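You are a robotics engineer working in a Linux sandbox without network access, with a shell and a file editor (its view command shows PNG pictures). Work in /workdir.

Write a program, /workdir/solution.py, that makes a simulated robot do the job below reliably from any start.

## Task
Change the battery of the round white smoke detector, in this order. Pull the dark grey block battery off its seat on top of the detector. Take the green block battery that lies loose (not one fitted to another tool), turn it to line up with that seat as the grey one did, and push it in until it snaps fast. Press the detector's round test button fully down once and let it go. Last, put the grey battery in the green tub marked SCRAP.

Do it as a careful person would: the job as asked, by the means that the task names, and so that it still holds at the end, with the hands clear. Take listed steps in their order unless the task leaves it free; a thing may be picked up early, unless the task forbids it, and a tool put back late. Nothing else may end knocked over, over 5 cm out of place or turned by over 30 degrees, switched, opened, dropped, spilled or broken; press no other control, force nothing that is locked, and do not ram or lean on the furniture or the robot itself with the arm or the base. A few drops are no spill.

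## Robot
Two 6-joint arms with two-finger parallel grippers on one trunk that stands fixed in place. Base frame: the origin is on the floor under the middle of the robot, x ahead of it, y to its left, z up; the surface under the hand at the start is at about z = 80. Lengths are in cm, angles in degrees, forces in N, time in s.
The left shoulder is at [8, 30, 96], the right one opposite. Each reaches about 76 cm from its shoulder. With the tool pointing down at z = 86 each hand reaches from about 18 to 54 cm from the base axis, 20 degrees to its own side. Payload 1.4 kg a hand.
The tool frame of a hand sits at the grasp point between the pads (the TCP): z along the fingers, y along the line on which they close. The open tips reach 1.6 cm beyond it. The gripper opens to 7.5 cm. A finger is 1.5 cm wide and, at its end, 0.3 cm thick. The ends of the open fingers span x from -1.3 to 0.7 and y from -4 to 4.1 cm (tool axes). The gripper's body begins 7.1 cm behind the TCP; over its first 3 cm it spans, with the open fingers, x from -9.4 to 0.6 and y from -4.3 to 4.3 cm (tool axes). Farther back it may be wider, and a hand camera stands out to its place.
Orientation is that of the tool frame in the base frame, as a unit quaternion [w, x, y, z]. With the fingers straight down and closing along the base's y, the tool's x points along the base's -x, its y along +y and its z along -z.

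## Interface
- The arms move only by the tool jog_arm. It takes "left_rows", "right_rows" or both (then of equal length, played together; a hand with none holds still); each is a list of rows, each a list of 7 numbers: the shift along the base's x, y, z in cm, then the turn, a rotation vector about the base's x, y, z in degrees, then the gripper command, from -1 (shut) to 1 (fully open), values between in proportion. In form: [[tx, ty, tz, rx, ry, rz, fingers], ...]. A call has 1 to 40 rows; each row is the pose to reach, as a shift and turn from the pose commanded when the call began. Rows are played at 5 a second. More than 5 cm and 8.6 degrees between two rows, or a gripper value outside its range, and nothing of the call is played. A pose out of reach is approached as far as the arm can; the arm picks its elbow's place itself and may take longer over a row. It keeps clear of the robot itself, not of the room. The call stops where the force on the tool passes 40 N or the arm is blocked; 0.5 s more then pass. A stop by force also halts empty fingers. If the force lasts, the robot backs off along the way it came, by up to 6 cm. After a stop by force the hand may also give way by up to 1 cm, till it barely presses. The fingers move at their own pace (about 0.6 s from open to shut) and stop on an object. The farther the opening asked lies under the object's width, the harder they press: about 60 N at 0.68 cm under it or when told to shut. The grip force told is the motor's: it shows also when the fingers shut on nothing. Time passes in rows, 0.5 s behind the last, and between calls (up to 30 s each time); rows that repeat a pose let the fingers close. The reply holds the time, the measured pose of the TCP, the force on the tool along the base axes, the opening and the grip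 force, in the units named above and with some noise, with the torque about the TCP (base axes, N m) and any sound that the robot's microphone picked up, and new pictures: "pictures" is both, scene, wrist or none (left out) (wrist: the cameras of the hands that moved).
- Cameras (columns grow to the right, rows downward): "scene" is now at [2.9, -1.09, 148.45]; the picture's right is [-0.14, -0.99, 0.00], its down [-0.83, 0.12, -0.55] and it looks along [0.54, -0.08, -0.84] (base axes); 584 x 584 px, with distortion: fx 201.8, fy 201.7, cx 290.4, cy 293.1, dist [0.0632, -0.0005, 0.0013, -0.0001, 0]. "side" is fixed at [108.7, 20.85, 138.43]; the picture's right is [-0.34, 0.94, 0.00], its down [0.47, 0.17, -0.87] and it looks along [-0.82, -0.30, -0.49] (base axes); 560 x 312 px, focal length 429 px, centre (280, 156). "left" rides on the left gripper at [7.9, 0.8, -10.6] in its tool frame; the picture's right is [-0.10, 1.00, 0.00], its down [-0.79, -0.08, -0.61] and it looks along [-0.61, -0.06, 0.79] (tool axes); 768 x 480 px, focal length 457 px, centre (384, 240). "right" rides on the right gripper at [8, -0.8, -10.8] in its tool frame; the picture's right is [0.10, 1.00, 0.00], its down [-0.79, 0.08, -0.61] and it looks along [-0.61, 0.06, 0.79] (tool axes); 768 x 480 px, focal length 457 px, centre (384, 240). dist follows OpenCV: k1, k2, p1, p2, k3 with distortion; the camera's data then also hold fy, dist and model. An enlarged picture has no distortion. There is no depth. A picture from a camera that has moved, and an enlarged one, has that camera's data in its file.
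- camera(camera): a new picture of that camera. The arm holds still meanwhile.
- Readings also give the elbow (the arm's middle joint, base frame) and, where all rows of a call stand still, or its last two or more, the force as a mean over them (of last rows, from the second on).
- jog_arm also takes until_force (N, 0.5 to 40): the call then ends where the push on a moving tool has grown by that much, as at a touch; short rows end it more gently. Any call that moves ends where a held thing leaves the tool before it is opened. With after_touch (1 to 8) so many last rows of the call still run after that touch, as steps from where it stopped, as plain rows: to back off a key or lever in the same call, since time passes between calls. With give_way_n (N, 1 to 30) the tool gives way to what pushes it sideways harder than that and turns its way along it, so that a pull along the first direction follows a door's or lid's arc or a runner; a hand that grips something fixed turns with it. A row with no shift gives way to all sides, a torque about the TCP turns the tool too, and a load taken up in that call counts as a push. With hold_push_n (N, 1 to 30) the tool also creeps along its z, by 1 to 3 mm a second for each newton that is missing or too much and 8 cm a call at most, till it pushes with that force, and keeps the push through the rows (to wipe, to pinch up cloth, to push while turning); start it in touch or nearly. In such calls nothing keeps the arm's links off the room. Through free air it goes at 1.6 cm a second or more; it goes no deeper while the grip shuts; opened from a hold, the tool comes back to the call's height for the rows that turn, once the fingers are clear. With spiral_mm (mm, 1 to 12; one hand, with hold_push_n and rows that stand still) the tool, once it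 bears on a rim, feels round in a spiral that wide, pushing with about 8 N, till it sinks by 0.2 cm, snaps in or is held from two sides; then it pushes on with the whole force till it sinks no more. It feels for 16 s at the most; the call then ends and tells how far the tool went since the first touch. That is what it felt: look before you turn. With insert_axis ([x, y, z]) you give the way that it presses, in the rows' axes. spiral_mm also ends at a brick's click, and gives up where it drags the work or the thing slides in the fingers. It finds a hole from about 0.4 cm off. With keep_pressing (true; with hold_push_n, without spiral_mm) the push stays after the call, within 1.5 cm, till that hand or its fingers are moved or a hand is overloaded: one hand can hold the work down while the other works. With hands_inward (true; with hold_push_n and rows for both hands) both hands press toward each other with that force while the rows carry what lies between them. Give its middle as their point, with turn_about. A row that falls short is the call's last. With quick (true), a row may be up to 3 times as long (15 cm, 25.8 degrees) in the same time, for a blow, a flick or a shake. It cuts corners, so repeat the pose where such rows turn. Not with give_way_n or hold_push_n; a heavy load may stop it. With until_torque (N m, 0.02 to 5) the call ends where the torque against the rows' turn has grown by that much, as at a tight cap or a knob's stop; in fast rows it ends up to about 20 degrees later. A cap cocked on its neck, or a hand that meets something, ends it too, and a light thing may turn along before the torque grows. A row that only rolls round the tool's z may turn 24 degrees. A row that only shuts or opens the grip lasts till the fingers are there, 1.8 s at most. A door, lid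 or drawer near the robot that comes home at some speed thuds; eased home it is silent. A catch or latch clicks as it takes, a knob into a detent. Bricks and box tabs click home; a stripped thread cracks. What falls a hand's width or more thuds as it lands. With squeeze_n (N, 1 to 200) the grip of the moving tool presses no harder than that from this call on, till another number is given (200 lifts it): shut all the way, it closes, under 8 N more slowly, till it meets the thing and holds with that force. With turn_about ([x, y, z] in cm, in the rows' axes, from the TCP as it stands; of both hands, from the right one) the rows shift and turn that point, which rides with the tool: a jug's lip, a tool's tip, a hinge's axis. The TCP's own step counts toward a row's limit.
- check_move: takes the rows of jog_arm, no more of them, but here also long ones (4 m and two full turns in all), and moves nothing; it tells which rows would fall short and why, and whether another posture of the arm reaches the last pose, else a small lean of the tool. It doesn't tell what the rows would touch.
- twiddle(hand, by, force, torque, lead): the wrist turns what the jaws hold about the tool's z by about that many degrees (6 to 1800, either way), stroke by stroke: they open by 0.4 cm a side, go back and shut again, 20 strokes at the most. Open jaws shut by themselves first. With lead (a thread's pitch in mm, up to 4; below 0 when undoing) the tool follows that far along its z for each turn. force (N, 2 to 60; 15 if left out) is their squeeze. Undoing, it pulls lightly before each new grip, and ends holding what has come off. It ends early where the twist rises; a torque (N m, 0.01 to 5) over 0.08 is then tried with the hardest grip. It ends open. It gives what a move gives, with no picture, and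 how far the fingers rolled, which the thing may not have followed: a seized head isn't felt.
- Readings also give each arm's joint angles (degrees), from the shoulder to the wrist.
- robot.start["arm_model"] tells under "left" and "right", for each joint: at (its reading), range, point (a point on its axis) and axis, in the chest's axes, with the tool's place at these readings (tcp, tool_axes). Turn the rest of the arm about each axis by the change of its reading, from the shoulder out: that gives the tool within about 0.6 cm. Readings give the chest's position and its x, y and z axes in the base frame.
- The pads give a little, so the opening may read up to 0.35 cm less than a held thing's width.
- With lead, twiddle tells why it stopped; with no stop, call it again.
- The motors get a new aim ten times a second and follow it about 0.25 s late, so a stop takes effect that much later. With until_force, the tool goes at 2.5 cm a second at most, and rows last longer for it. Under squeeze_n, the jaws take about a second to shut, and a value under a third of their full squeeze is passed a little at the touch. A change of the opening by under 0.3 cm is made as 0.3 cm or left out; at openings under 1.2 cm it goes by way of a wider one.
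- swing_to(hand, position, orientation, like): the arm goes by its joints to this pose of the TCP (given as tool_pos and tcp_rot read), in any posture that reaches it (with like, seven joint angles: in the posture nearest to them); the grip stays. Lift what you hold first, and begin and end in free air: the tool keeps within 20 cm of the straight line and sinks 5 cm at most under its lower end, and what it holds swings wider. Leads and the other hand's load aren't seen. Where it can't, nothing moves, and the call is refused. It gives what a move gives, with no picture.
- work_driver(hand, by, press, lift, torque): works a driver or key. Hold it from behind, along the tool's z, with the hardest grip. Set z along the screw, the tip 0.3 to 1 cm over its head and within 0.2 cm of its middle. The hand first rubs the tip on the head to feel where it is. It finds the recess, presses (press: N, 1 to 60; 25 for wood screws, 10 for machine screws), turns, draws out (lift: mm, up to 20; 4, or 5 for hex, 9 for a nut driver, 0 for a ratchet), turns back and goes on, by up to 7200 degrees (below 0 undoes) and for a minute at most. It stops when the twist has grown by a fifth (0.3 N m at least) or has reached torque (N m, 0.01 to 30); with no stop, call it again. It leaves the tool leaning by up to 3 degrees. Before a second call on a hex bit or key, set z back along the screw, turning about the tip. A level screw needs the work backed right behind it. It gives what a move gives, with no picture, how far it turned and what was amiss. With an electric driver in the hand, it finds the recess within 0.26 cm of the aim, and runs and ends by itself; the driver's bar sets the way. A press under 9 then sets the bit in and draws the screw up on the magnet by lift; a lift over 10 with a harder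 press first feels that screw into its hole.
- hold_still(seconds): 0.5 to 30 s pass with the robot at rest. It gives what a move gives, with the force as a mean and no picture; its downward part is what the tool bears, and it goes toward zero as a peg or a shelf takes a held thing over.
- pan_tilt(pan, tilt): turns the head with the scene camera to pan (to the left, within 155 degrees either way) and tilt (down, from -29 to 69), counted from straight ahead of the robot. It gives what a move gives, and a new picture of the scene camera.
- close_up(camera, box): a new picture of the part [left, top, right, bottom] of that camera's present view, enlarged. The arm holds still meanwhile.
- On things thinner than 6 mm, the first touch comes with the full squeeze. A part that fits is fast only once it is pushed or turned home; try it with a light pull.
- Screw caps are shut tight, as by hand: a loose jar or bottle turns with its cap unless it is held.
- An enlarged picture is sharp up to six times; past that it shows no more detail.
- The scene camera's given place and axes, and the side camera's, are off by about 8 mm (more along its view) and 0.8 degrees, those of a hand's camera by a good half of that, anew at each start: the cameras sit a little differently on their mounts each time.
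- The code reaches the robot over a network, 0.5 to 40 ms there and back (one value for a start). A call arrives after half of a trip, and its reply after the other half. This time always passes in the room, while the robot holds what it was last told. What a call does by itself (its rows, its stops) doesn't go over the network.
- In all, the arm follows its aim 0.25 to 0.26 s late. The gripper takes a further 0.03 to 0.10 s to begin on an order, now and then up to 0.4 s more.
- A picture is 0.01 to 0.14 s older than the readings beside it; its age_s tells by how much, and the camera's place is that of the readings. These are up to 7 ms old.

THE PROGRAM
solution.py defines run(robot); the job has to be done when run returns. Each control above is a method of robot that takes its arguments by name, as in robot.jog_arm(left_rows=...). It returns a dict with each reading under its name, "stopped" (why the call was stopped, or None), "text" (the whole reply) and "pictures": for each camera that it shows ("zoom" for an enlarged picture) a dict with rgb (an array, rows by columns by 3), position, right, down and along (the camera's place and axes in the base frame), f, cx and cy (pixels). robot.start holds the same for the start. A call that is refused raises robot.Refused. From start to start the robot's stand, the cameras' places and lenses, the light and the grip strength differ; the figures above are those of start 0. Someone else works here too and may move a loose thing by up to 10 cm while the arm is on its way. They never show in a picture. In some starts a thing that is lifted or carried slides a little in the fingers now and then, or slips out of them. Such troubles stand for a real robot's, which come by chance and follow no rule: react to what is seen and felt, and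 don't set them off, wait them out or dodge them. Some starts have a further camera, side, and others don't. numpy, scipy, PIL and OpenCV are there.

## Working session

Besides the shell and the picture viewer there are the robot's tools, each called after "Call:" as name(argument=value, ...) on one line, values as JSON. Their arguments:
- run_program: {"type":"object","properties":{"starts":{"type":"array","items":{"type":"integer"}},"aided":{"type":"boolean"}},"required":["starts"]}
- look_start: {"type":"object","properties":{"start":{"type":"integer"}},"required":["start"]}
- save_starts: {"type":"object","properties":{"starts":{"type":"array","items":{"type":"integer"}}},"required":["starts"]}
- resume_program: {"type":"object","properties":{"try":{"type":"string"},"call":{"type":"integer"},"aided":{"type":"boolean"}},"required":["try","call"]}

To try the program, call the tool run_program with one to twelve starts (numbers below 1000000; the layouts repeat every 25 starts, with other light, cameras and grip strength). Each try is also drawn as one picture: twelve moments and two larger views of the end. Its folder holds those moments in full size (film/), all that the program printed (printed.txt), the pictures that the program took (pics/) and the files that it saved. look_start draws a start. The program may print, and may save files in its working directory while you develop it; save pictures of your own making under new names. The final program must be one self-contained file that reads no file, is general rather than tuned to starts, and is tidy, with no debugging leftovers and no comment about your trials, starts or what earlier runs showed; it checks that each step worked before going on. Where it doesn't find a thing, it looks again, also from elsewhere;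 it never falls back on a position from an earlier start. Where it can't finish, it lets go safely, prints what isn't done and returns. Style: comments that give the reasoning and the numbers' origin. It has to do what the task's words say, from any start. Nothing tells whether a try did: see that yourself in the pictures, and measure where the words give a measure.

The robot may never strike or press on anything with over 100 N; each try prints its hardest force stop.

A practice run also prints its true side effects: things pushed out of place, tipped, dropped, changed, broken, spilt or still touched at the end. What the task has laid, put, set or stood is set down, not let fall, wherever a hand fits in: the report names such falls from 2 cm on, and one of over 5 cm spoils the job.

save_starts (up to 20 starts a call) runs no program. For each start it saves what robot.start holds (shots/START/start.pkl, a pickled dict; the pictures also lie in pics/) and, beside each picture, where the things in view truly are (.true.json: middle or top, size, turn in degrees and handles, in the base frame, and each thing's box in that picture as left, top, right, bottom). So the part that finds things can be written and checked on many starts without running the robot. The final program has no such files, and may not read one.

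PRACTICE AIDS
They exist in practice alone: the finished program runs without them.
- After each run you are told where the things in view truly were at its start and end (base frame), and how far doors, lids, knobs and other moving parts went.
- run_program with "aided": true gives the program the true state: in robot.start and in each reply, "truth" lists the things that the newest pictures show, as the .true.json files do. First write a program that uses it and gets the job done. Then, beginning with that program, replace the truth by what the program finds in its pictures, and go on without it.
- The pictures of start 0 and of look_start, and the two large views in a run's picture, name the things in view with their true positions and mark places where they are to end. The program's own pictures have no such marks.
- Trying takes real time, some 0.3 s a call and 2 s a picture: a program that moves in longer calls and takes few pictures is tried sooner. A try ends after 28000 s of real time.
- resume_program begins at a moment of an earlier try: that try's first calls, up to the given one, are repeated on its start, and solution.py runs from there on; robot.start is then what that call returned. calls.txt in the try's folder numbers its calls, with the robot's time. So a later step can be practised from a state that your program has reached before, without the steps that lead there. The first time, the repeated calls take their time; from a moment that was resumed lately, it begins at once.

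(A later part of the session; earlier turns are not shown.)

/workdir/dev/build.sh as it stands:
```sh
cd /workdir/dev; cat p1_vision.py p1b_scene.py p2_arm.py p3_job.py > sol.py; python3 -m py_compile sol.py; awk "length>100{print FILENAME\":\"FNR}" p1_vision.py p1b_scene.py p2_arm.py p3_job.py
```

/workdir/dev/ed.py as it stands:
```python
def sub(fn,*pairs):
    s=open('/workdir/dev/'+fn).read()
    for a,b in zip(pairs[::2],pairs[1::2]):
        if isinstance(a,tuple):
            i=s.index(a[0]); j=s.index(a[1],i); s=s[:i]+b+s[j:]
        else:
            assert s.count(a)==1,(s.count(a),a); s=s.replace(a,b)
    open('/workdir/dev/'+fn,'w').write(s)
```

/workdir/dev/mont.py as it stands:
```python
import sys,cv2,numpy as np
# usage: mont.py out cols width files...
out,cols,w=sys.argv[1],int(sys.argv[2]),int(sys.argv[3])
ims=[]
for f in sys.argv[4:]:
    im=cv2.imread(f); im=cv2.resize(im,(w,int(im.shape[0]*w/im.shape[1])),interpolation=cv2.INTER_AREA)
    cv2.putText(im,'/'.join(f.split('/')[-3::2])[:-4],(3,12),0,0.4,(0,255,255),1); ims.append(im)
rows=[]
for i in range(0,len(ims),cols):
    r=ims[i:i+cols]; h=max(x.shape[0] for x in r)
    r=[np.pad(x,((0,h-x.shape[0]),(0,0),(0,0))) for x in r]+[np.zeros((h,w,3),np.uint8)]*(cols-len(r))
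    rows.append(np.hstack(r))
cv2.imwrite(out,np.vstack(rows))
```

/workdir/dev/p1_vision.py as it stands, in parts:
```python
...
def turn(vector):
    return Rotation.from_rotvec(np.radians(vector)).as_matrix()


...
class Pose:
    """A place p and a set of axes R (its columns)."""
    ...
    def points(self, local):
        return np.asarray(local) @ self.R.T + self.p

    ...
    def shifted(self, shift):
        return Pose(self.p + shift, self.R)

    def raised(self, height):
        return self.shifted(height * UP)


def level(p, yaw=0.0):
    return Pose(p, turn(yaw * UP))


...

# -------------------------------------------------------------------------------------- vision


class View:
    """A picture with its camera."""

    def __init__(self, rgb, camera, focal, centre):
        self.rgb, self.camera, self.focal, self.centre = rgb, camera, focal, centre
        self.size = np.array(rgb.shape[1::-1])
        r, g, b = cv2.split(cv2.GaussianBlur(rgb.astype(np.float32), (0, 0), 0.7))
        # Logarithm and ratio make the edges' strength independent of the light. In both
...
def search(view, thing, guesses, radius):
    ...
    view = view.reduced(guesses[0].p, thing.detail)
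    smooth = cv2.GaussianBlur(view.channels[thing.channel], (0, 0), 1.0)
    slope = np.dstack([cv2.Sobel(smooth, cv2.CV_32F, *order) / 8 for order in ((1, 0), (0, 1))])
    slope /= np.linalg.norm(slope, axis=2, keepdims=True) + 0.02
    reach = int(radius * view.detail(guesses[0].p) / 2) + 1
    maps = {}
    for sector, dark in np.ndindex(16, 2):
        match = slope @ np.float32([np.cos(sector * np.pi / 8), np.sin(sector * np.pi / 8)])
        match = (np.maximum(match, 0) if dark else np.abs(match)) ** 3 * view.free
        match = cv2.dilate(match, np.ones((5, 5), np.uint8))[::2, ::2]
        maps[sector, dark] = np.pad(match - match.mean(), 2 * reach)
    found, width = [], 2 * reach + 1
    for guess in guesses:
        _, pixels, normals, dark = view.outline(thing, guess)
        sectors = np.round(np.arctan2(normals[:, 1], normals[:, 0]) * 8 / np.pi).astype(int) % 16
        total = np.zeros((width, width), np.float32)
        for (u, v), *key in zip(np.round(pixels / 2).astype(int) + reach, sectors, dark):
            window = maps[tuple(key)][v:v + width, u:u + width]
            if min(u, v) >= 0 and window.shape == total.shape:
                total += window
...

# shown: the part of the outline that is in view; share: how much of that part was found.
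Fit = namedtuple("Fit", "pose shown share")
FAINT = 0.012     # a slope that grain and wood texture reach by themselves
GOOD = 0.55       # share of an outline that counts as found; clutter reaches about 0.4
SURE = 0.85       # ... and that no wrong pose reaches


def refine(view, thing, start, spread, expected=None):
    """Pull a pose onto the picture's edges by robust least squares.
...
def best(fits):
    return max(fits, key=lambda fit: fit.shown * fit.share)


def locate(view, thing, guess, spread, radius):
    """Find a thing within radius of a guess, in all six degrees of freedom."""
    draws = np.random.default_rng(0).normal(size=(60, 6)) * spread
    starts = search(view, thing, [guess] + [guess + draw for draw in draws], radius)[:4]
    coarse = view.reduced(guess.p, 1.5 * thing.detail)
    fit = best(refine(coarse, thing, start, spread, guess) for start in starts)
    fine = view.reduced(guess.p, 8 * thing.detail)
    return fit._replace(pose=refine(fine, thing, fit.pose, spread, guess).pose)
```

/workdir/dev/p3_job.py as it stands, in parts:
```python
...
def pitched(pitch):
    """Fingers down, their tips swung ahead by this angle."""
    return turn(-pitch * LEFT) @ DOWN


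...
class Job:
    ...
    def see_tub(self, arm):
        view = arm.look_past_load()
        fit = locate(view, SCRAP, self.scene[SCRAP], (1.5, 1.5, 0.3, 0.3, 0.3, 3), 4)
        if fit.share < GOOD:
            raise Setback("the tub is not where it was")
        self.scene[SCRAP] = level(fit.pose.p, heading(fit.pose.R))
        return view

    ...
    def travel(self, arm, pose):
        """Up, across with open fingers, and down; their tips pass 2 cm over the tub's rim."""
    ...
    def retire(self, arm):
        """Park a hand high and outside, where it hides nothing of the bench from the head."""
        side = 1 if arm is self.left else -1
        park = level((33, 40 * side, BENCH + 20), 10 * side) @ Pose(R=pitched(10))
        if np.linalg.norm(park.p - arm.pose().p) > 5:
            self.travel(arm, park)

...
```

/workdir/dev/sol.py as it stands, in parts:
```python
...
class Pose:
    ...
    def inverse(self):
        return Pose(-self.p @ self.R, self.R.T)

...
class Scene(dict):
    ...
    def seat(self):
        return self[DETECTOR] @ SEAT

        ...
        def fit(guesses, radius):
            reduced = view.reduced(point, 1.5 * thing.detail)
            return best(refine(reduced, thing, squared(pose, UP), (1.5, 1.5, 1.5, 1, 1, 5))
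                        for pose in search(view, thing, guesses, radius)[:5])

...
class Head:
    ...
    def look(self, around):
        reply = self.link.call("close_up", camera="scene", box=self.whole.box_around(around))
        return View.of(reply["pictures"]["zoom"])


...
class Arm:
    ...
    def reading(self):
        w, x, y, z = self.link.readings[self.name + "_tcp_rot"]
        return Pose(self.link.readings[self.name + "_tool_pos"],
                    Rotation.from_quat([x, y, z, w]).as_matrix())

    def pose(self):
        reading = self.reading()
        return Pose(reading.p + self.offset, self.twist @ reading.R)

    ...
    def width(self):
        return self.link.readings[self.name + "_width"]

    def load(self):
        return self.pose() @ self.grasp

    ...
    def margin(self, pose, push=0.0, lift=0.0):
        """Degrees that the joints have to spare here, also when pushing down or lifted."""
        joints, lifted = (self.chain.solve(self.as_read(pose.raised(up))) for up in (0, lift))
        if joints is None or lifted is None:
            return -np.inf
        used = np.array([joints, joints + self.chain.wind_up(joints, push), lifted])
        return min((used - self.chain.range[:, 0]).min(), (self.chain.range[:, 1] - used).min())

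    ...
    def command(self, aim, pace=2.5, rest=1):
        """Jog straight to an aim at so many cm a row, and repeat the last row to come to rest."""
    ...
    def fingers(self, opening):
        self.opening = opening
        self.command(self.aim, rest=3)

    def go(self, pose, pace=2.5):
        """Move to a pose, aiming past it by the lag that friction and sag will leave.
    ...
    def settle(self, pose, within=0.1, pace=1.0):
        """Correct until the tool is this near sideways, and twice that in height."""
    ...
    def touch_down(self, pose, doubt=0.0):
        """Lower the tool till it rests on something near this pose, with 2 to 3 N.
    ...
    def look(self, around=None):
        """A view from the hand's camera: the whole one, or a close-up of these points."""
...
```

View /workdir/view/a.jpg

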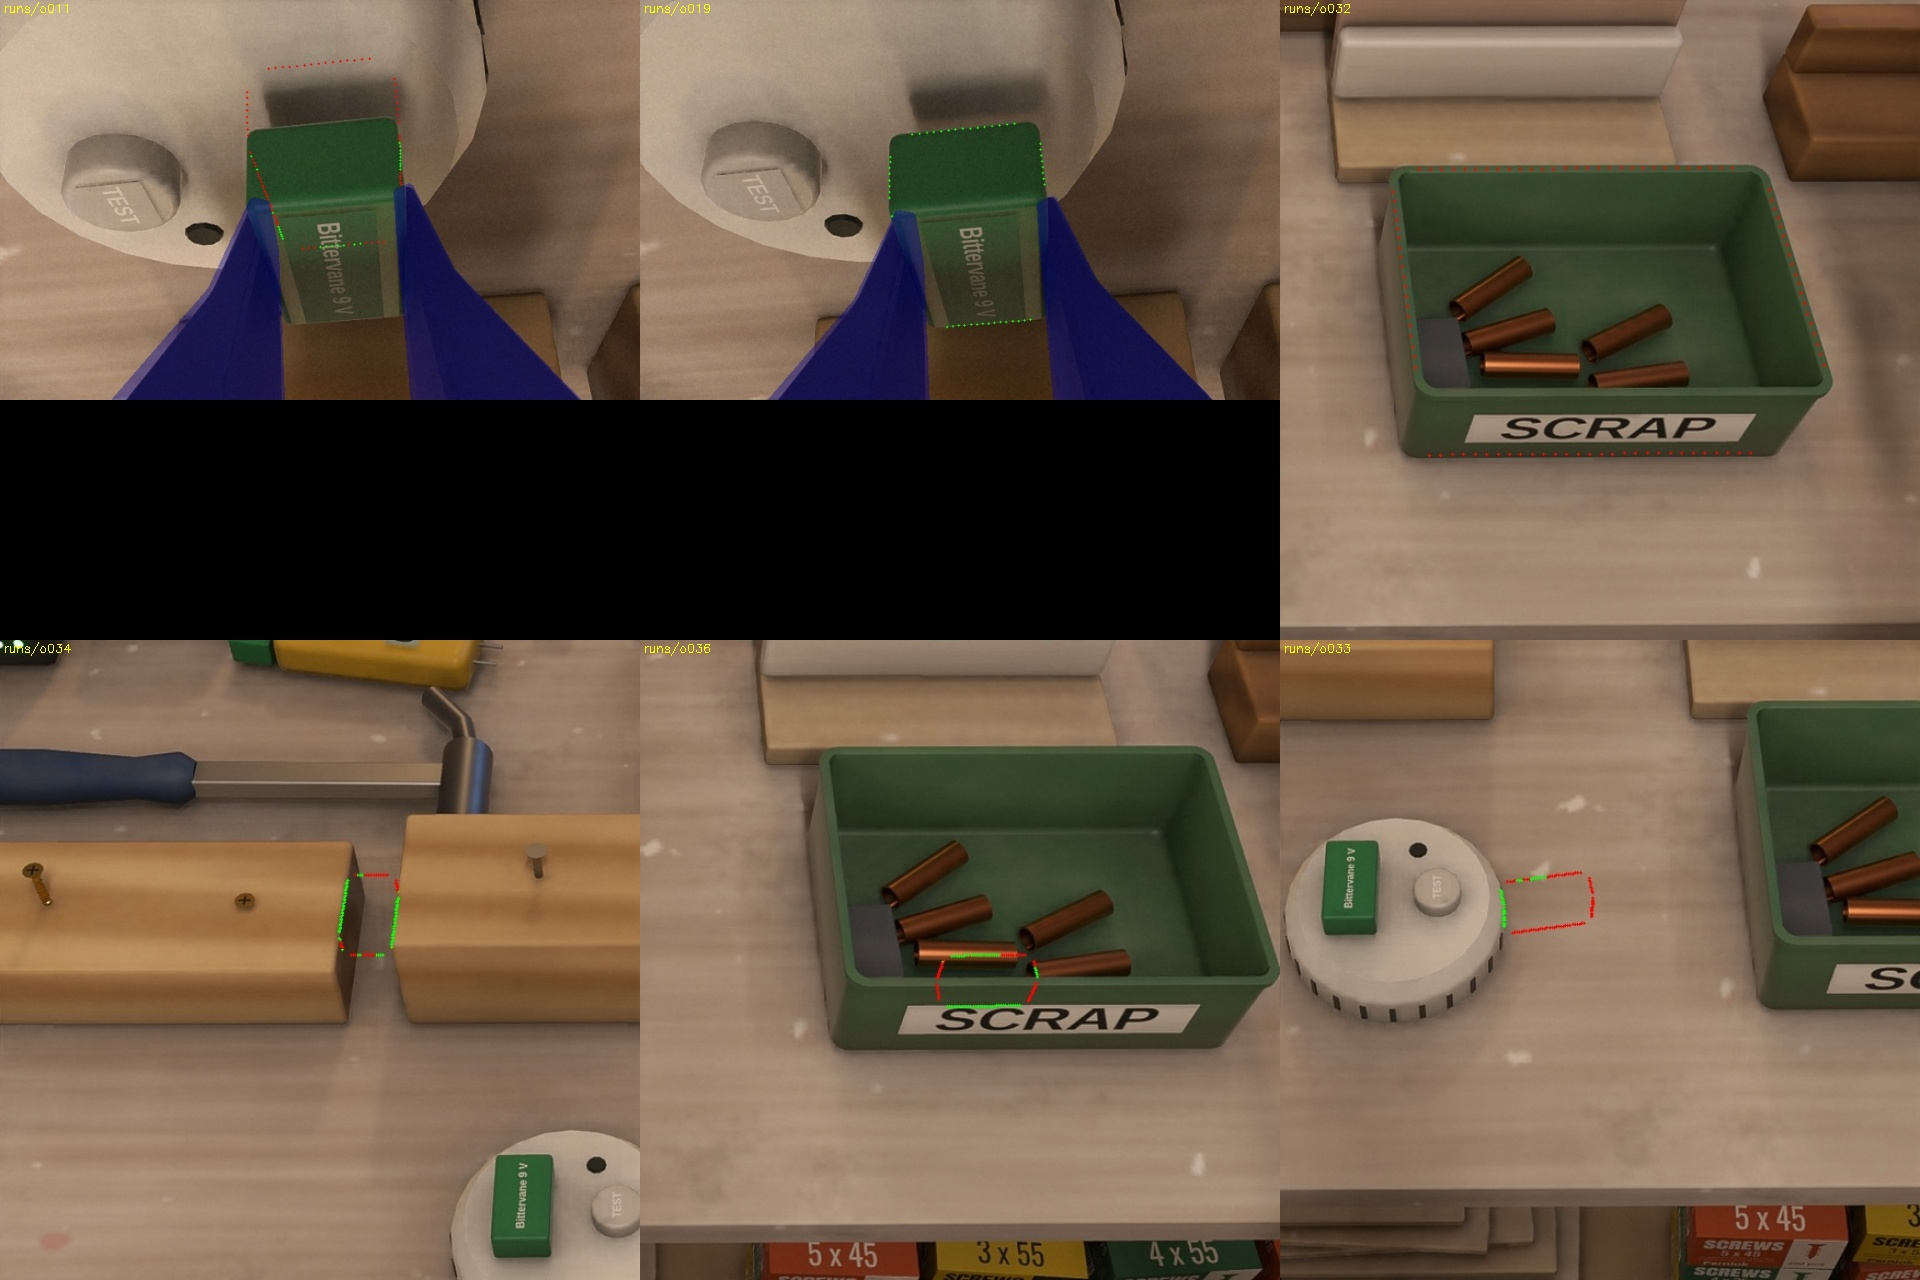

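```bash
cd /workdir/dev; python3 - <<'EOF'
from ed import sub
sub('p1_vision.py',
'''        match = (np.maximum(match, 0) if dark else np.abs(match)) ** 3 * view.free
        match = cv2.dilate(match, np.ones((5, 5), np.uint8))[::2, ::2]
''','''        match = (np.maximum(match, 0) if dark else np.abs(match)) ** 3 * view.free
        match = cv2.dilate(match, np.ones((5, 5), np.uint8))
        match = np.where(view.free, match, np.float32(CLUTTER))[::2, ::2]
''',
'''# shown: the part of the outline that is in view; share: how much of that part was found.
Fit = namedtuple("Fit", "pose shown share")
FAINT = 0.012     # a slope that grain and wood texture reach by themselves
GOOD = 0.55       # share of an outline that counts as found; clutter reaches about 0.4
SURE = 0.85       # ... and that no wrong pose reaches


''','',
'''-------------------------------------- vision

''','''-------------------------------------- vision

# shown: the part of an outline that is in view; share: how much of that part was found.
Fit = namedtuple("Fit", "pose shown share")
CLUTTER = 0.4     # the share that stray edges give, and that a hidden part is credited with
GOOD = 0.55       # ... that confirms a thing where it is expected
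SURE = 0.85       # ... and that no wrong pose reaches
FAINT = 0.012     # a slope that grain and wood texture reach by themselves

''',
'''key=lambda fit: fit.shown * fit.share)''','''key=lambda fit: fit.shown * (fit.share - CLUTTER))''',
'''    fit = best(refine(coarse, thing, start, spread, guess) for start in starts)''',
'''    fit = best(refine(coarse, thing, start, spread, guess) for start in [guess, *starts])''')
EOF
sh build.sh
cat >> wrap.py <<'EOF'

def resumed(robot,start,opening=(7.5,7.5),mounts=None):
    """a Job on a resumed try"""
    s0=pickle.load(open(f'/workdir/shots/{start}/start.pkl','rb'))
    st=dict(robot.start)
    if 'left_tool_pos' not in st: st=dict(robot.hold_still(seconds=0.5))
    class Fake:
        def __getattr__(s,n): return s0 if n=='start' else getattr(robot,n)
    j=S.Job(Fake())
    j.link.readings={**s0,**st}
    for arm,o in zip(j.arms,opening): arm.aim=arm.reading(); arm.opening=o
    return j
EOF
cat > ../solution.py <<'EOF'
import sys; sys.path.insert(0,'/workdir/dev')
import wrap, numpy as np
from wrap import S
def main(robot):
    j=wrap.resumed(robot,10,(7.5,0)); sc=j.scene; arm=j.right
    sc[S.DETECTOR]=S.level((45.42,5.65,80),1); sc[S.SCRAP]=S.level((47.54,-22.87,83.5),0.3); sc[S.NEW]=sc.seat()
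    sc[S.OLD]=S.level((45.9,-15.2,81.15),3)
    arm.offset=np.array([0.95,-0.93,-0.97]); arm.twist=S.turn(np.array([-6.4,1.1,-1.]))
    for yaw in (90,-90):
        for pitch in (-15,-8,0,10):
            p=S.level(sc[S.OLD].p+(0,0,1.3),yaw)@S.Pose(R=S.pitched(pitch)); print(yaw,pitch,arm.margin(p,lift=9))
    top=S.level(sc[S.OLD].p+(0,0,10),-87)@S.Pose(R=S.pitched(0))
    j.travel(arm,top.shifted((0,-3,0)))
    v=j.see_tub(arm); print(sc[S.SCRAP].p)
    arm.settle(top,0.2); arm.look()
    b=sc[S.SCRAP].points(np.array([-1.6,7.6,-2.35]))
    arm.opening=6.0
    g=S.level(b+(0,-0.2,1.2),-87)@S.Pose(R=S.pitched(0))
    arm.settle(g.raised(8),0.2); arm.look(); arm.settle(g.raised(3),0.2); arm.look(); arm.settle(g,0.2)
    arm.fingers(0); print('w',arm.width()); arm.look()
    arm.go(g.raised(3)); arm.go(g.raised(3).shifted((3,-6,0))); arm.look()
    arm.touch_down(g.shifted((3,-6,0)),1.5)
    arm.command(arm.reading().raised(-0.2)); arm.fingers(5.8); arm.go(g.shifted((3,-6,10))); arm.look(); j.retire(arm)
def run(robot): wrap.run(robot,main)
EOF
```

```text
(no output)
```

Call:
resume_program(try="023_start10", call=144, aided=true)

```text
start 10: the program crashed; ended at 193 s after 18 calls; force stops 0; side effects: old cell was dropped, not set down; grey block battery was let fall 5 cm into its place; picture: runs/024_start10/film.png
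truly, at the start (base frame, cm): smoke detector middle [45.0, 5.0, 81.5], turned 0.0 degrees; smoke detector test button middle [45.0, 2.8, 83.4], slid to -0.0 (shut 0.0, open 0.4); grey block battery middle [45.0, 7.0, 83.9], turned 0.0 degrees; green offcut tub middle [47.0, -23.0, 83.5], turned -90.0 degrees; green block battery middle [45.0, 18.0, 80.8], turned 0.0 degrees; pipe offcut middle [44.2, -26.0, 81.1], turned -81.0 degrees; pipe offcut middle [47.2, -25.9, 81.1], turned -63.0 degrees; pipe offcut middle [44.2, -19.0, 81.1], turned -90.0 degrees; pipe offcut middle [47.2, -18.9, 81.1], turned -72.0 degrees; pipe offcut middle [50.2, -18.9, 81.1], turned -54.0 degrees; fixing batten middle [63.0, 32.0, 82.2], turned -90.0 degrees; stud offcut middle [63.0, 7.0, 83.1], turned -90.0 degrees; skirting sample middle [62.5, -21.0, 85.9], turned -90.0 degrees; oak moulding middle [62.0, -44.0, 84.0], turned -90.0 degrees; claw hammer middle [75.8, 26.3, 81.6], turned -90.0 degrees; drill driver chuck middle [78.7, 41.0, 100.7], turned to -0.0 degrees (shut 0.0, open 360.0)
truly, at the end (base frame, cm): smoke detector middle [45.0, 5.1, 81.5], turned 1.0 degrees; smoke detector test button middle [45.0, 2.9, 83.4], slid to -0.0 (shut 0.0, open 0.4); grey block battery middle [45.5, -15.9, 81.2], turned 5.0 degrees; green offcut tub middle [46.9, -23.1, 83.5], turned -90.0 degrees; pipe offcut middle [46.7, -19.8, 81.2], turned -71.0 degrees; pipe offcut middle [44.6, -20.4, 81.1], turned -87.0 degrees; pipe offcut middle [49.6, -19.7, 81.1], turned -39.0 degrees; pipe offcut middle [47.1, -25.9, 81.2], turned -63.0 degrees; pipe offcut middle [44.2, -26.0, 81.2], turned -81.0 degrees; skirting sample middle [62.5, -21.0, 85.9], turned -90.0 degrees; green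 block battery middle [45.0, 7.1, 83.9], turned 0.0 degrees; stud offcut middle [63.0, 7.0, 83.1], turned -90.0 degrees; dark floorboard offcut middle [75.0, -7.0, 81.1], turned -90.0 degrees; fluted dowel middle [76.0, -25.0, 85.2], slid to 0.0 (shut 0.0, open 2.5); dowel joint block middle [76.0, -25.0, 82.0], turned -90.0 degrees; oak moulding middle [62.0, -44.0, 84.0], turned -90.0 degrees
truly, parts that move: smoke detector test button slides from 0 (shut) to 4 (open) mm: -0 at the start, -0 to 4 on the way, -0 at the end; drill driver chuck turns from 0 (shut) to 360 (open) degrees: -0 at the start, -0 to -0 on the way, -0 at the end; glue gun trigger slides from 0 (shut) to 12 (open) mm: -0 at the start, -0 to -0 on the way, -0 at the end; glue gun switch turns from -8 (shut) to 8 (open) degrees: -8 at the start, -8 to -8 on the way, -8 at the end; fluted dowel slides from 0 (shut) to 25 (open) mm: 0 at the start, 0 to 0 on the way, 0 at the end
90 -15 8.212247902252585
90 -8 12.828936463003032
90 0 17.541035757528817
90 10 22.729041695260833
-90 -15 20.26564185761343
-90 -8 17.935437111605836
-90 0 15.085584545215056
-90 10 11.150573560520044
[ 48.23 -24.93  83.47]
w 4.48
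Traceback (most recent call last):
  File "solution.py", line 24, in run
    def run(robot): wrap.run(robot,main)
                    ~~~~~~~~^^^^^^^^^^^^
  File "/workdir/dev/wrap.py", line 63, in run
    try: (main or S.run)(robot)
         ~~~~~~~~~~~~~~~^^^^^^^
  File "solution.py", line 21, in main
    arm.go(g.raised(3)); arm.go(g.raised(3).shifted((3,-6,0))); arm.look()
    ~~~~~~^^^^^^^^^^^^^
  File "/workdir/dev/sol.py", line 785, in go
    self.command(target + effect @ lag, pace)
    ~~~~~~~~~~~~^^^^^^^^^^^^^^^^^^^^^^^^^^^^^
  File "/workdir/dev/sol.py", line 764, in command
    raise Setback(f"the {self.name} arm stopped: {stopped}")
sol.Setback: the right arm stopped: stopped in row 3 (right hand): the held thing left the tool; the commanded pose is now the measured one
```

```bash
cd /workdir; R=runs/024_start10; cut -c1-200 $R/log.txt; ls $R/pics | tail -12; python3 dev/mont.py view/a.jpg 3 640 $(ls $R/pics/*right.png | tail -5) $(ls $R/film/* | tail -1)
```

```text
[0 t0]   mount left 0.96 [-0.58  0.23  0.37] [-0.5 -0.7 -0.8]
[0 t0]   mount right 0.98 [ 0.25 -0.29  0.16] [0.6 0.7 0.8]
[3 t178]   mount right 0.98 [ 0.25 -0.29  0.16] [0.6 0.7 0.8]
[3 t178]   locate scrap tub 0.93/0.57 [ 48.23 -24.93  83.47] [-0.  -0.  -1.8] d [ 0.7 -2.1 -0.  -0.  -0.  -2.1] | true [47.0, -23.0, 83.5] y-90.0 t0 o001
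[4 t180]    settle r [0.2] [ 45.85 -15.1   91.35] err [-0.05  0.1   0.2   0.2  -0.27 -0.01] F [-3.5, -2.0, -1.4] w 7.47
[5 t180]   mount right 0.98 [ 0.25 -0.29  0.16] [0.6 0.7 0.8]
[6 t181]    settle r [0.2] [ 46.87 -17.37  90.23] err [ 0.    0.11 -0.09  0.11 -0.05 -0.35] F [-4.1, -0.7, -0.2] w 5.96
[8 t183]    settle r [0.2] [ 46.82 -17.54  85.23] err [-0.05 -0.06 -0.09 -0.29  0.22  0.21] F [0.3, 0.1, 2.2] w 5.96
[15 t190]    settle r [0.2] [ 46.86 -17.46  82.28] err [-0.01  0.02 -0.04  0.03  0.21 -0.04] F [0.2, 0.0, -1.7] w 5.96
[16 t191]    fingers r [0] [ 47.02 -17.5   82.39] err  F [0.2, 0.6, 0.8] w 4.48
[18 t193] STOPPED stopped in row 3 (right hand): the held thing left the tool; the commanded pose is now the measured one
Traceback (most recent call last):
  File "/workdir/dev/wrap.py", line 63, in run
    try: (main or S.run)(robot)
         ~~~~~~~~~~~~~~~^^^^^^^
  File "solution.py", line 21, in main
    arm.go(g.raised(3)); arm.go(g.raised(3).shifted((3,-6,0))); arm.look()
    ~~~~~~^^^^^^^^^^^^^
  File "/workdir/dev/sol.py", line 785, in go
    self.command(target + effect @ lag, pace)
    ~~~~~~~~~~~~^^^^^^^^^^^^^^^^^^^^^^^^^^^^^
  File "/workdir/dev/sol.py", line 764, in command
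    raise Setback(f"the {self.name} arm stopped: {stopped}")
sol.Setback: the right arm stopped: stopped in row 3 (right hand): the held thing left the tool; the commanded pose is now the measured one

[18 t193] END real 47 {'pan_tilt': 4, 'npan_tilt': 1, 'jog_arm': 36, 'njog_arm': 12, 'camera': 7, 'ncamera': 5}
172_scene.json
172_scene.png
174_right.json
174_right.png
176_right.json
176_right.png
178_right.json
178_right.png
180_right.json
180_right.png
189_right.json
189_right.png
```

View /workdir/view/a.jpg

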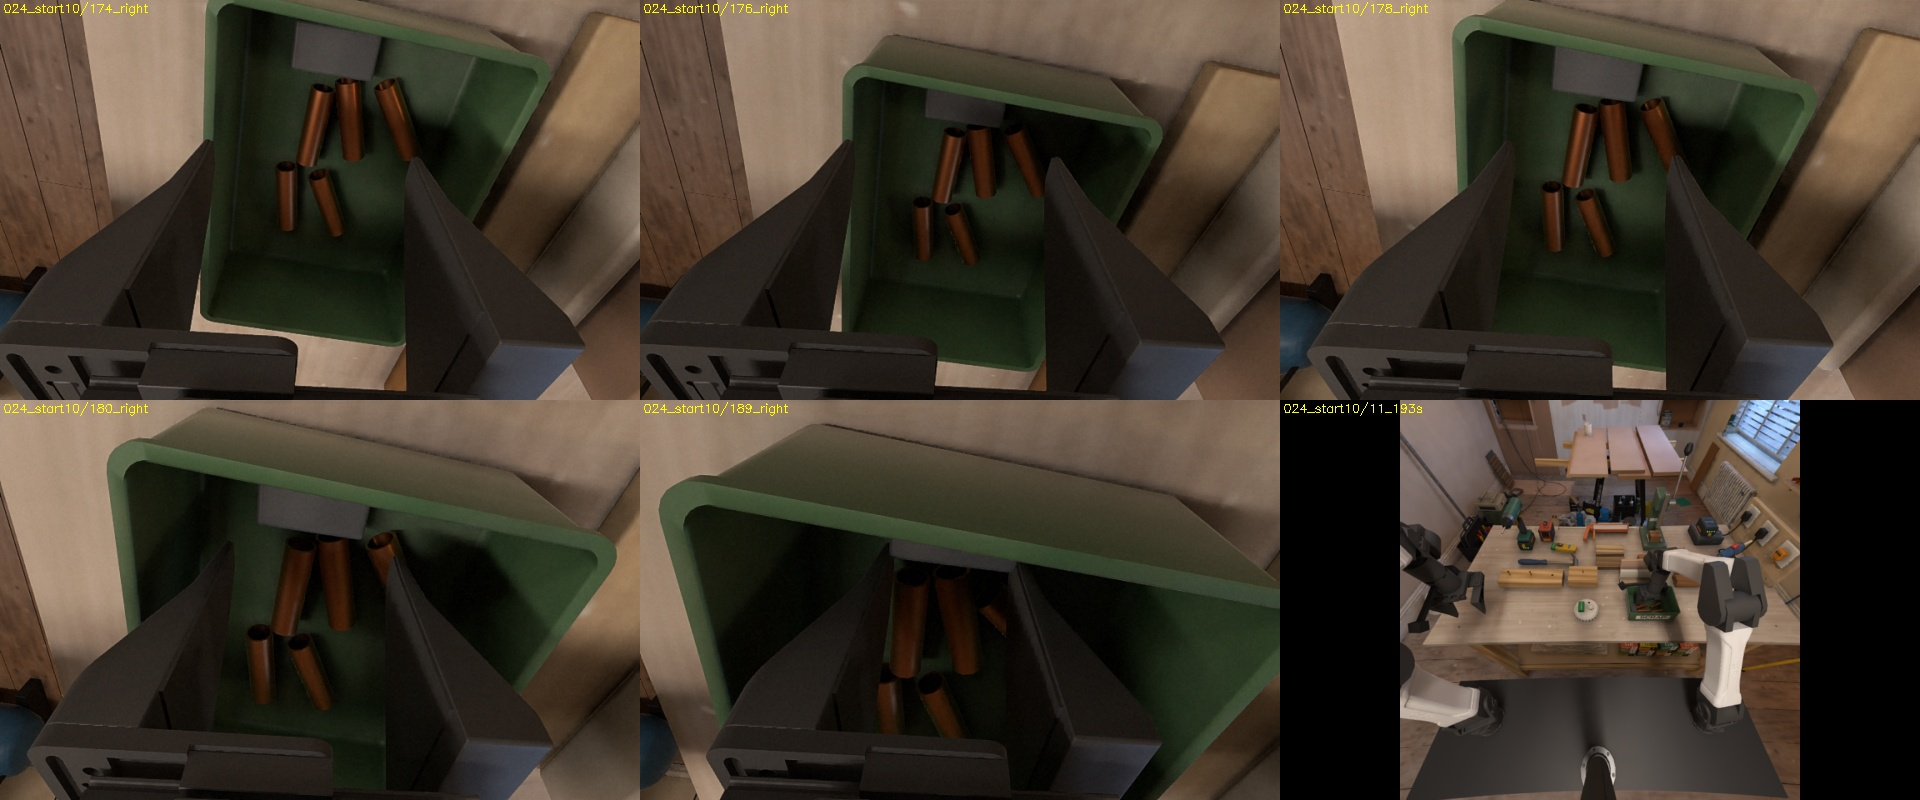

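```bash
cd /workdir; sed -i 's/g=S.level(b+(0,-0.2,1.2),-87)/g=S.level(b+(-0.2,0.8,1.2),-87)/' solution.py
```

```text
(no output)
```

Call:
resume_program(try="023_start10", call=144, aided=true)

```text
start 10: the program crashed; ended at 189 s after 14 calls; force stops 0; side effects: none; picture: runs/025_start10/film.png
truly, at the start (base frame, cm): smoke detector middle [45.0, 5.0, 81.5], turned 0.0 degrees; smoke detector test button middle [45.0, 2.8, 83.4], slid to -0.0 (shut 0.0, open 0.4); grey block battery middle [45.0, 7.0, 83.9], turned 0.0 degrees; green offcut tub middle [47.0, -23.0, 83.5], turned -90.0 degrees; green block battery middle [45.0, 18.0, 80.8], turned 0.0 degrees; pipe offcut middle [44.2, -26.0, 81.1], turned -81.0 degrees; pipe offcut middle [47.2, -25.9, 81.1], turned -63.0 degrees; pipe offcut middle [44.2, -19.0, 81.1], turned -90.0 degrees; pipe offcut middle [47.2, -18.9, 81.1], turned -72.0 degrees; pipe offcut middle [50.2, -18.9, 81.1], turned -54.0 degrees; fixing batten middle [63.0, 32.0, 82.2], turned -90.0 degrees; stud offcut middle [63.0, 7.0, 83.1], turned -90.0 degrees; skirting sample middle [62.5, -21.0, 85.9], turned -90.0 degrees; oak moulding middle [62.0, -44.0, 84.0], turned -90.0 degrees; claw hammer middle [75.8, 26.3, 81.6], turned -90.0 degrees; drill driver chuck middle [78.7, 41.0, 100.7], turned to -0.0 degrees (shut 0.0, open 360.0)
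truly, at the end (base frame, cm): smoke detector middle [45.0, 5.1, 81.5], turned 1.0 degrees; smoke detector test button middle [45.0, 2.9, 83.4], slid to -0.0 (shut 0.0, open 0.4); grey block battery middle [49.1, -21.0, 82.2], turned 12.0 degrees; green offcut tub middle [47.0, -23.0, 83.5], turned -90.0 degrees; pipe offcut middle [47.2, -19.5, 81.1], turned -73.0 degrees; pipe offcut middle [45.1, -20.3, 81.1], turned -91.0 degrees; pipe offcut middle [51.1, -18.2, 81.2], turned -53.0 degrees; pipe offcut middle [47.2, -25.9, 81.2], turned -63.0 degrees; pipe offcut middle [44.2, -26.0, 81.2], turned -81.0 degrees; skirting sample middle [62.5, -21.0, 85.9], turned -90.0 degrees; oak moulding middle [62.0, -44.0, 84.0], turned -90.0 degrees; fluted dowel middle [76.0, -25.0, 85.2], slid to 0.0 (shut 0.0, open 2.5); dowel joint block middle [76.0, -25.0, 82.0], turned -90.0 degrees; green block battery middle [45.0, 7.1, 83.9], turned 0.0 degrees; dark floorboard offcut middle [75.0, -7.0, 81.1], turned -90.0 degrees; proud nail middle [63.0, 7.0, 87.3], slid to 0.0 (shut 0.0, open 1.6)
truly, parts that move: smoke detector test button slides from 0 (shut) to 4 (open) mm: -0 at the start, -0 to -0 on the way, -0 at the end; drill driver chuck turns from 0 (shut) to 360 (open) degrees: -0 at the start, -0 to -0 on the way, -0 at the end; proud nail slides from 0 (shut) to 16 (open) mm: 0 at the start, 0 to 0 on the way, 0 at the end; fluted dowel slides from 0 (shut) to 25 (open) mm: 0 at the start, 0 to 0 on the way, 0 at the end; left screw head turns from 0 (shut) to 360 (open) degrees: -0 at the start, -0 to -0 on the way, -0 at the end
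90 -15 8.212247902252585
90 -8 12.828936463003032
90 0 17.541035757528817
90 10 22.729041695260833
-90 -15 20.26564185761343
-90 -8 17.935437111605836
-90 0 15.085584545215056
-90 10 11.150573560520044
[ 48.22 -24.94  83.43]
w 4.51
Traceback (most recent call last):
  File "solution.py", line 24, in run
    def run(robot): wrap.run(robot,main)
                    ~~~~~~~~^^^^^^^^^^^^
  File "/workdir/dev/wrap.py", line 63, in run
    try: (main or S.run)(robot)
         ~~~~~~~~~~~~~~~^^^^^^^
  File "solution.py", line 21, in main
    arm.go(g.raised(3)); arm.go(g.raised(3).shifted((3,-6,0))); arm.look()
                         ~~~~~~^^^^^^^^^^^^^^^^^^^^^^^^^^^^^^^
  File "/workdir/dev/sol.py", line 785, in go
    self.command(target + effect @ lag, pace)
    ~~~~~~~~~~~~^^^^^^^^^^^^^^^^^^^^^^^^^^^^^
  File "/workdir/dev/sol.py", line 764, in command
    raise Setback(f"the {self.name} arm stopped: {stopped}")
sol.Setback: the right arm stopped: stopped in row 4 (right hand): the held thing left the tool; the commanded pose is now the measured one
```

```bash
cd /workdir; R=runs/025_start10; cut -c1-200 $R/log.txt | head -14; ls $R/film; python3 dev/mont.py view/a.jpg 2 900 $(ls $R/pics/*right.png | tail -2); cat $R/calls.txt | tail -8; ls $R
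```

```text
[0 t0]   mount left 0.96 [-0.58  0.23  0.37] [-0.5 -0.7 -0.8]
[0 t0]   mount right 0.98 [ 0.25 -0.29  0.16] [0.6 0.7 0.8]
[3 t178]   mount right 0.98 [ 0.25 -0.29  0.16] [0.6 0.7 0.8]
[3 t178]   locate scrap tub 0.91/0.56 [ 48.22 -24.94  83.43] [-0.  -0.  -1.7] d [ 0.7 -2.1 -0.1 -0.  -0.  -2. ] | true [47.0, -23.0, 83.5] y-90.0 t0 o001
[4 t180]    settle r [0.2] [ 45.78 -15.17  91.35] err [-0.12  0.03  0.2   0.12 -0.19 -0.01] F [-4.2, -2.2, -1.8] w 7.47
[5 t180]   mount right 0.98 [ 0.25 -0.29  0.16] [0.6 0.7 0.8]
[6 t181]    settle r [0.2] [ 46.71 -16.36  90.27] err [ 0.06  0.13 -0.01 -0.06  0.28 -0.28] F [-4.6, -0.9, -0.5] w 5.96
[8 t183]    settle r [0.2] [ 46.82 -16.44  85.44] err [ 0.17  0.05  0.16  0.13 -0.67  0.17] F [0.1, 0.0, 2.0] w 5.96
[10 t185]    settle r [0.2] [ 46.68 -16.44  82.53] err [ 0.03  0.05  0.25  0.29 -0.36 -0.08] F [-1.5, 0.2, 2.7] w 5.96
[11 t186]    fingers r [0] [ 46.59 -16.39  82.44] err  F [-2.2, -0.6, 2.4] w 4.51
[14 t189] STOPPED stopped in row 4 (right hand): the held thing left the tool; the commanded pose is now the measured one
Traceback (most recent call last):
  File "/workdir/dev/wrap.py", line 63, in run
    try: (main or S.run)(robot)
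00_171s.png
01_171s.png
02_174s.png
03_174s.png
04_174s.png
05_174s.png
06_185s.png
07_185s.png
08_185s.png
09_185s.png
10_189s.png
11_189s.png
151 181.0 s camera
152 183.0 s jog_arm
153 183.0 s camera
154 184.6 s jog_arm
155 186.1 s jog_arm
156 186.2 s camera
157 187.4 s jog_arm
158 189.3 s jog_arm
calls.txt
film
film.png
log.txt
o001.jpg
pics
printed.txt
solution.py
```

View /workdir/view/a.jpg

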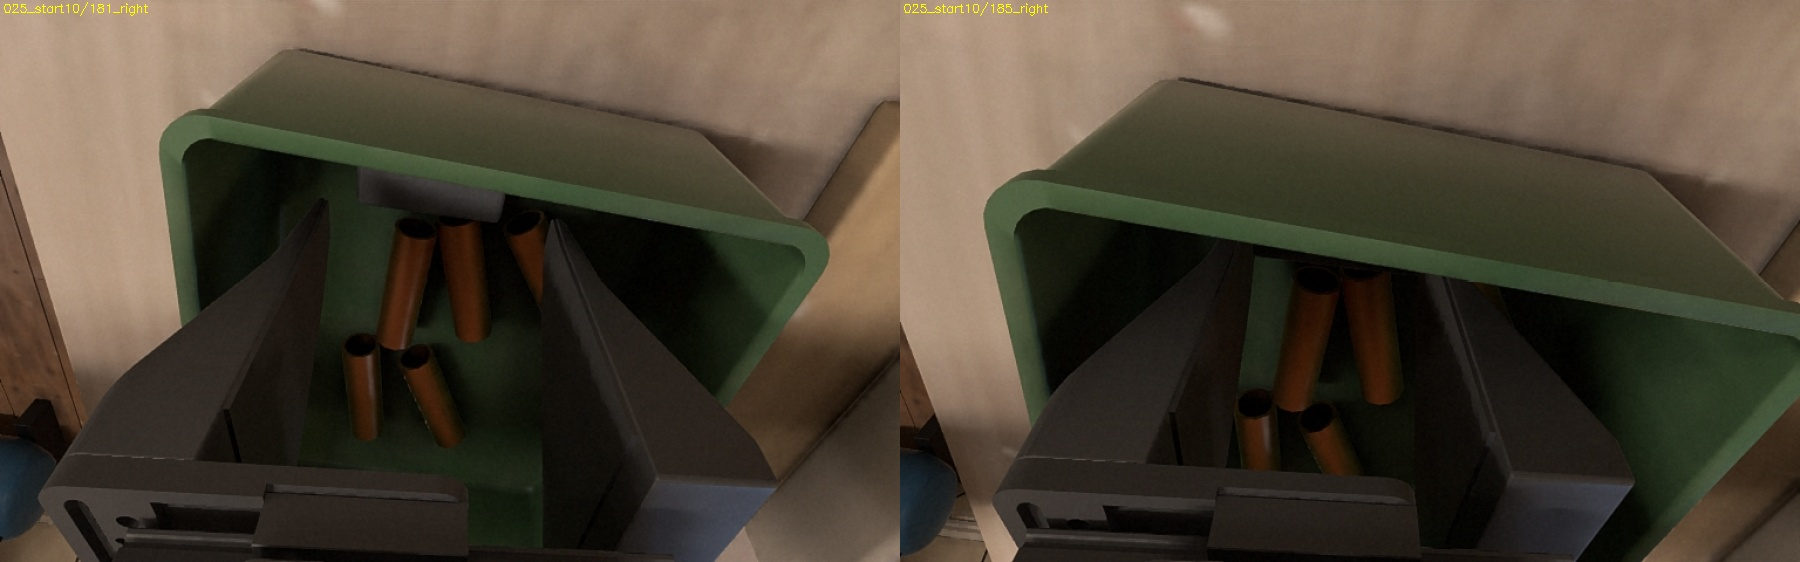

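View /workdir/runs/025_start10/film.png

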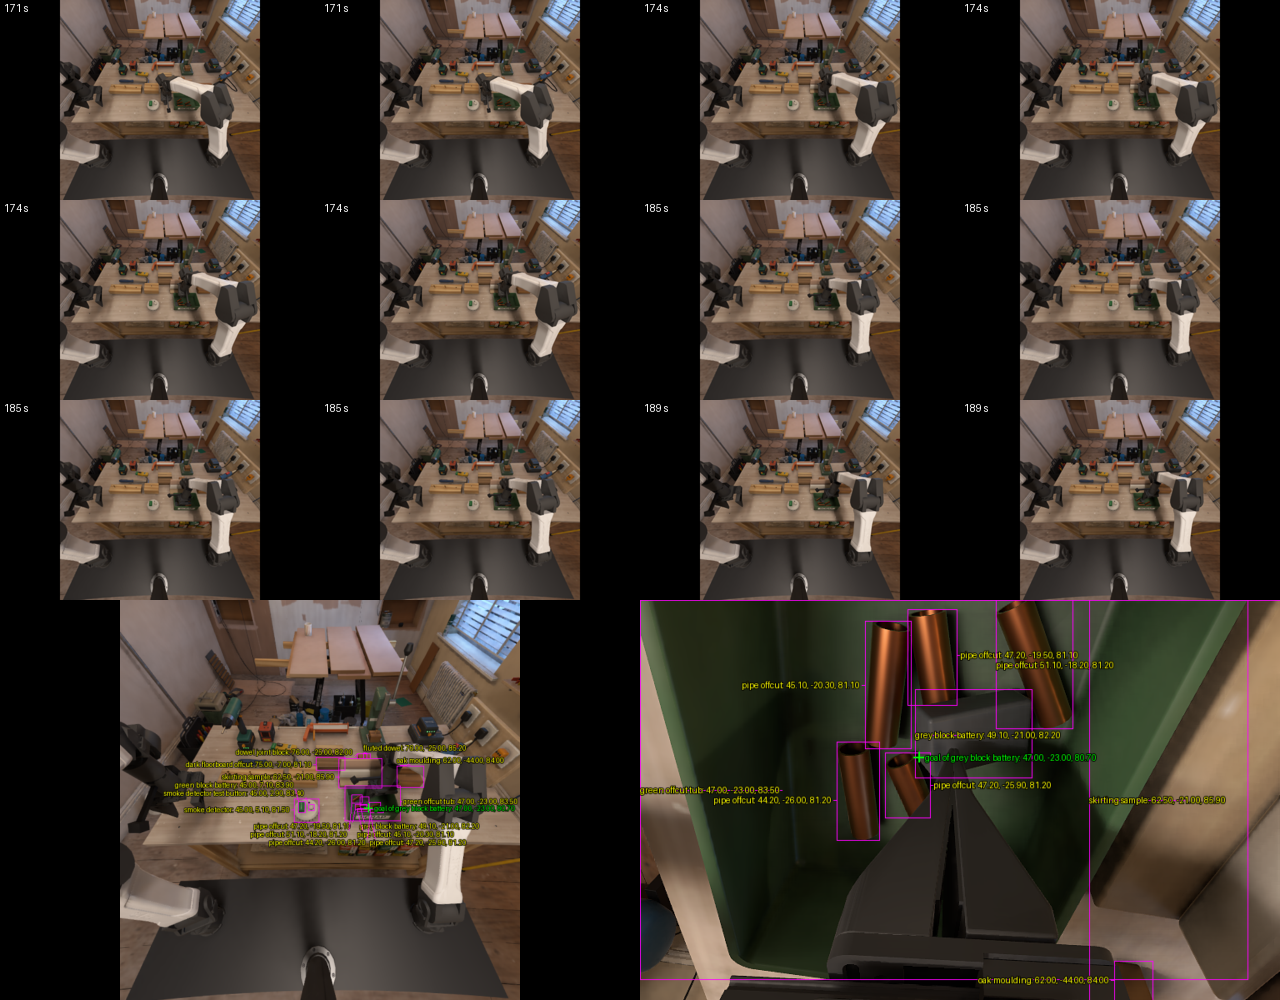

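```bash
cd /workdir; cut -c1-220 runs/023_start9/log.txt | tail -32; grep -E "above|MISS|>>" runs/023_start9/log.txt | cut -c1-170
```

```text
[87 t102]   locate green battery 1.00/1.00 [49.04  0.06 83.85] [ 0.2 -1.1  0.7] d [ 0.1 -0.  -0.1  0.2 -1.1 -0.7] | true [49.8, 2.0, 83.9] y-1.0 t0 o018
[87 t102] >> done: snap in the green battery
[87 t102] press_button []
[90 t105]   mount left 0.99 [ 0.58  0.02 -1.22] [-0.  -0.7  0. ]
[90 t105]   locate smoke detector 0.82/0.56 [48.94 -1.77 80.1 ] [ 0.1 -0.2  1. ] d [-0.   0.2  0.1  0.1 -0.2 -0.3] | true [49.9, 0.0, 81.5] y0.0 t0 o019
[90 t105]     align left [-1.28 -2.27 -0.13] [-1.9 -1.7 -1. ]
[93 t108]    settle l [0.2] [48.87 -3.98 87.37] err [ 0.07 -0.01  0.12 -0.03 -0.32  0.03] F [-3.2, 2.2, -0.4] w 0.0
[95 t112] heard: click
[95 t112]    push l [10.0] [48.43 -3.92 85.11] err [-0.32 -0.03 -0.62  0.26  0.84 -0.17] F [-0.2, -1.5, 9.3] w 0.0
[96 t114]    push l [0] [48.61 -3.89 85.42] err [-0.14  0.   -0.31  0.11  0.36  0.03] F [-1.1, -0.6, -0.3] w 0.0
[97 t115] >> done: press the test button
[97 t115] scrap_old []
[97 t115] pick ['right', 'the grey battery', (1, 1, 22)]
[102 t124]   mount right 0.87 [-0.49  0.43  0.08] [-1.5 -1.3 -1.1]
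[102 t124]   locate grey battery 1.00/1.00 [ 40.8  -12.01  81.01] [-0.4  0.4 -0.8] d [-0.3 -0.  -0.3 -0.4  0.4 -1.2] | true [41.8, -10.0, 80.8] y0.0 t0 o020
[102 t124] close_on ['right', 'the grey battery', (1, 1, 22)]
[103 t125]    settle r [0.2, 1.5] [ 40.36 -12.14  84.49] err [-0.06 -0.14  0.04 -0.39  0.52  0.25] F [-0.6, 0.0, 1.2] w 4.01
[104 t125]   locate grey battery 0.98/1.00 [ 40.83 -11.9   80.98] [-0.2  0.9 -0.7] d [ 0.   0.1 -0.  -0.2  0.9  0. ] | true [41.8, -10.0, 80.8] y0.0 t0 o021
[105 t126]    settle r [0.12] [ 40.42 -11.83  82.08] err [-0.04  0.07 -0.14 -0.12 -0.18 -0.1 ] F [-0.2, -1.2, 2.4] w 4.01
[106 t128]    fingers r [0.0] [ 40.38 -11.81  82.03] err  F [-0.8, -1.4, 0.5] w 2.53
[106 t128] carry ['right', '[ 52.23 -29.85  81.16] [ 0.   0.2 -0.5]']
[109 t133]   locate scrap tub 0.89/0.47 [ 51.35 -31.01  83.58] [-0.  0. -2.] d [ 0.1 -1.2  0.1 -0.   0.  -1.5] | true [52.0, -28.0, 83.5] y-90.0 t0 o022
[109 t133]     free_floor [ 3.3 -0.3 -0. ]
[112 t137]    settle r [0.15] [ 54.17 -31.47  84.32] err [-0.05 -0.05 -0.21 -0.01  0.16 -0.08] F [1.9, 0.2, 0.1] w 2.53
[120 t143]    touch_down r [] [ 54.36 -31.33  82.26] err [ 0.14  0.09 -0.07  0.06 -0.65  0.05] F [0.7, -0.5, 5.5] w 2.53
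[120 t143] release ['right']
[122 t146]    fingers r [3.9299999999999997] [ 54.4  -31.39  82.37] err  F [2.6, -0.2, 0.9] w 3.91
[125 t149]   locate scrap tub 1.00/0.52 [ 50.92 -31.09  83.6 ] [-0.   0.1 -0. ] d [-0.4 -0.1  0.   0.   0.1  2. ] | true [52.0, -28.0, 83.5] y-90.0 t0 o023
[125 t149]     find_in_tub True [ 54.8  -31.75  81.2 ] [55.6, -28.8, 81.2] y-2.0 t0
[125 t149] >> done: put the grey battery in the tub
[125 t149] let_go []
[126 t151] END real 330 {'pan_tilt': 4, 'npan_tilt': 1, 'jog_arm': 273, 'njog_arm': 101, 'close_up': 18, 'nclose_up': 11, 'camera': 18, 'ncamera': 13}
[7 t8]   above smoke detector 0.90/1.00 [49.15 -2.08 80.  ] [ 0.   0.  -0.5] | true [50.0, 0.0, 81.5] y0.0 t0 o001
[8 t8]   above scrap tub 1.00/1.00 [ 51.23 -29.84  83.5 ] [ 0.   0.  -0.5] | true [52.0, -28.0, 83.5] y-90.0 t0 o002
[9 t8]   above grey battery 1.00/1.00 [49.17 -0.01 83.85] [ 0.   0.  -1.2] | true [50.0, 2.0, 83.9] y0.0 t0 o003
[10 t8]   above green battery 1.00/1.00 [49.07 10.71 80.85] [-0.   0.  -0.7] | true [50.0, 13.0, 80.8] y0.0 t0 o004
[60 t75] >> done: pull off the grey battery
[72 t87]   MISS [-0.2   0.28  1.54 -0.18 -0.35  0.44] true [-0.23  0.3   1.65] yaw 1.0 tilt 0
[76 t89]   MISS [ 0.08 -0.01  0.8  -0.12  0.08 -0.11] true [-0.03  0.    0.85] yaw 0.0 tilt 1
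[80 t92]   MISS [ 0.11 -0.    0.24  0.01 -0.18 -0.52] true [0.   0.   0.25] yaw -1.0 tilt 1
[87 t102] >> done: snap in the green battery
[97 t115] >> done: press the test button
[125 t149] >> done: put the grey battery in the tub
```

```bash
cd /workdir; cat > solution.py <<'EOF'
import sys; sys.path.insert(0,'/workdir/dev')
import wrap, numpy as np
from wrap import S
LIFT=1.0
def main(robot):
    j=wrap.resumed(robot,9,(7.5,0)); arm=j.right
    arm.command(arm.aim.raised(1.5))
    def truth():
        arm.look(); t=wrap.T['grey block battery']; print(t['centre'],t['yaw'],t['tilt']); return S.level(t['centre'],t['yaw'])
    b0=truth(); grasp=b0.inverse()@arm.pose()
    arm.go(arm.pose().raised(8).shifted((-0.3,0,0))); truth(); arm.fingers(4.2); arm.fingers(4.2); b1=truth()
    if b1.R[0,0]<0: b1=b1@S.level((0,0,0),180)
    g=b1@grasp
    arm.settle(g.raised(2.5),0.2); arm.settle(g,0.15); arm.fingers(0); print('w',arm.width())
    arm.go(g.raised(LIFT+0.3)); truth()
    arm.touch_down(g,0.3); truth()
    arm.command(arm.reading().raised(-0.2)); arm.fingers(arm.width()+1.4); arm.go(g.raised(10)); truth(); j.retire(arm)
def run(robot): wrap.run(robot,main)
EOF
```

```text
(no output)
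```

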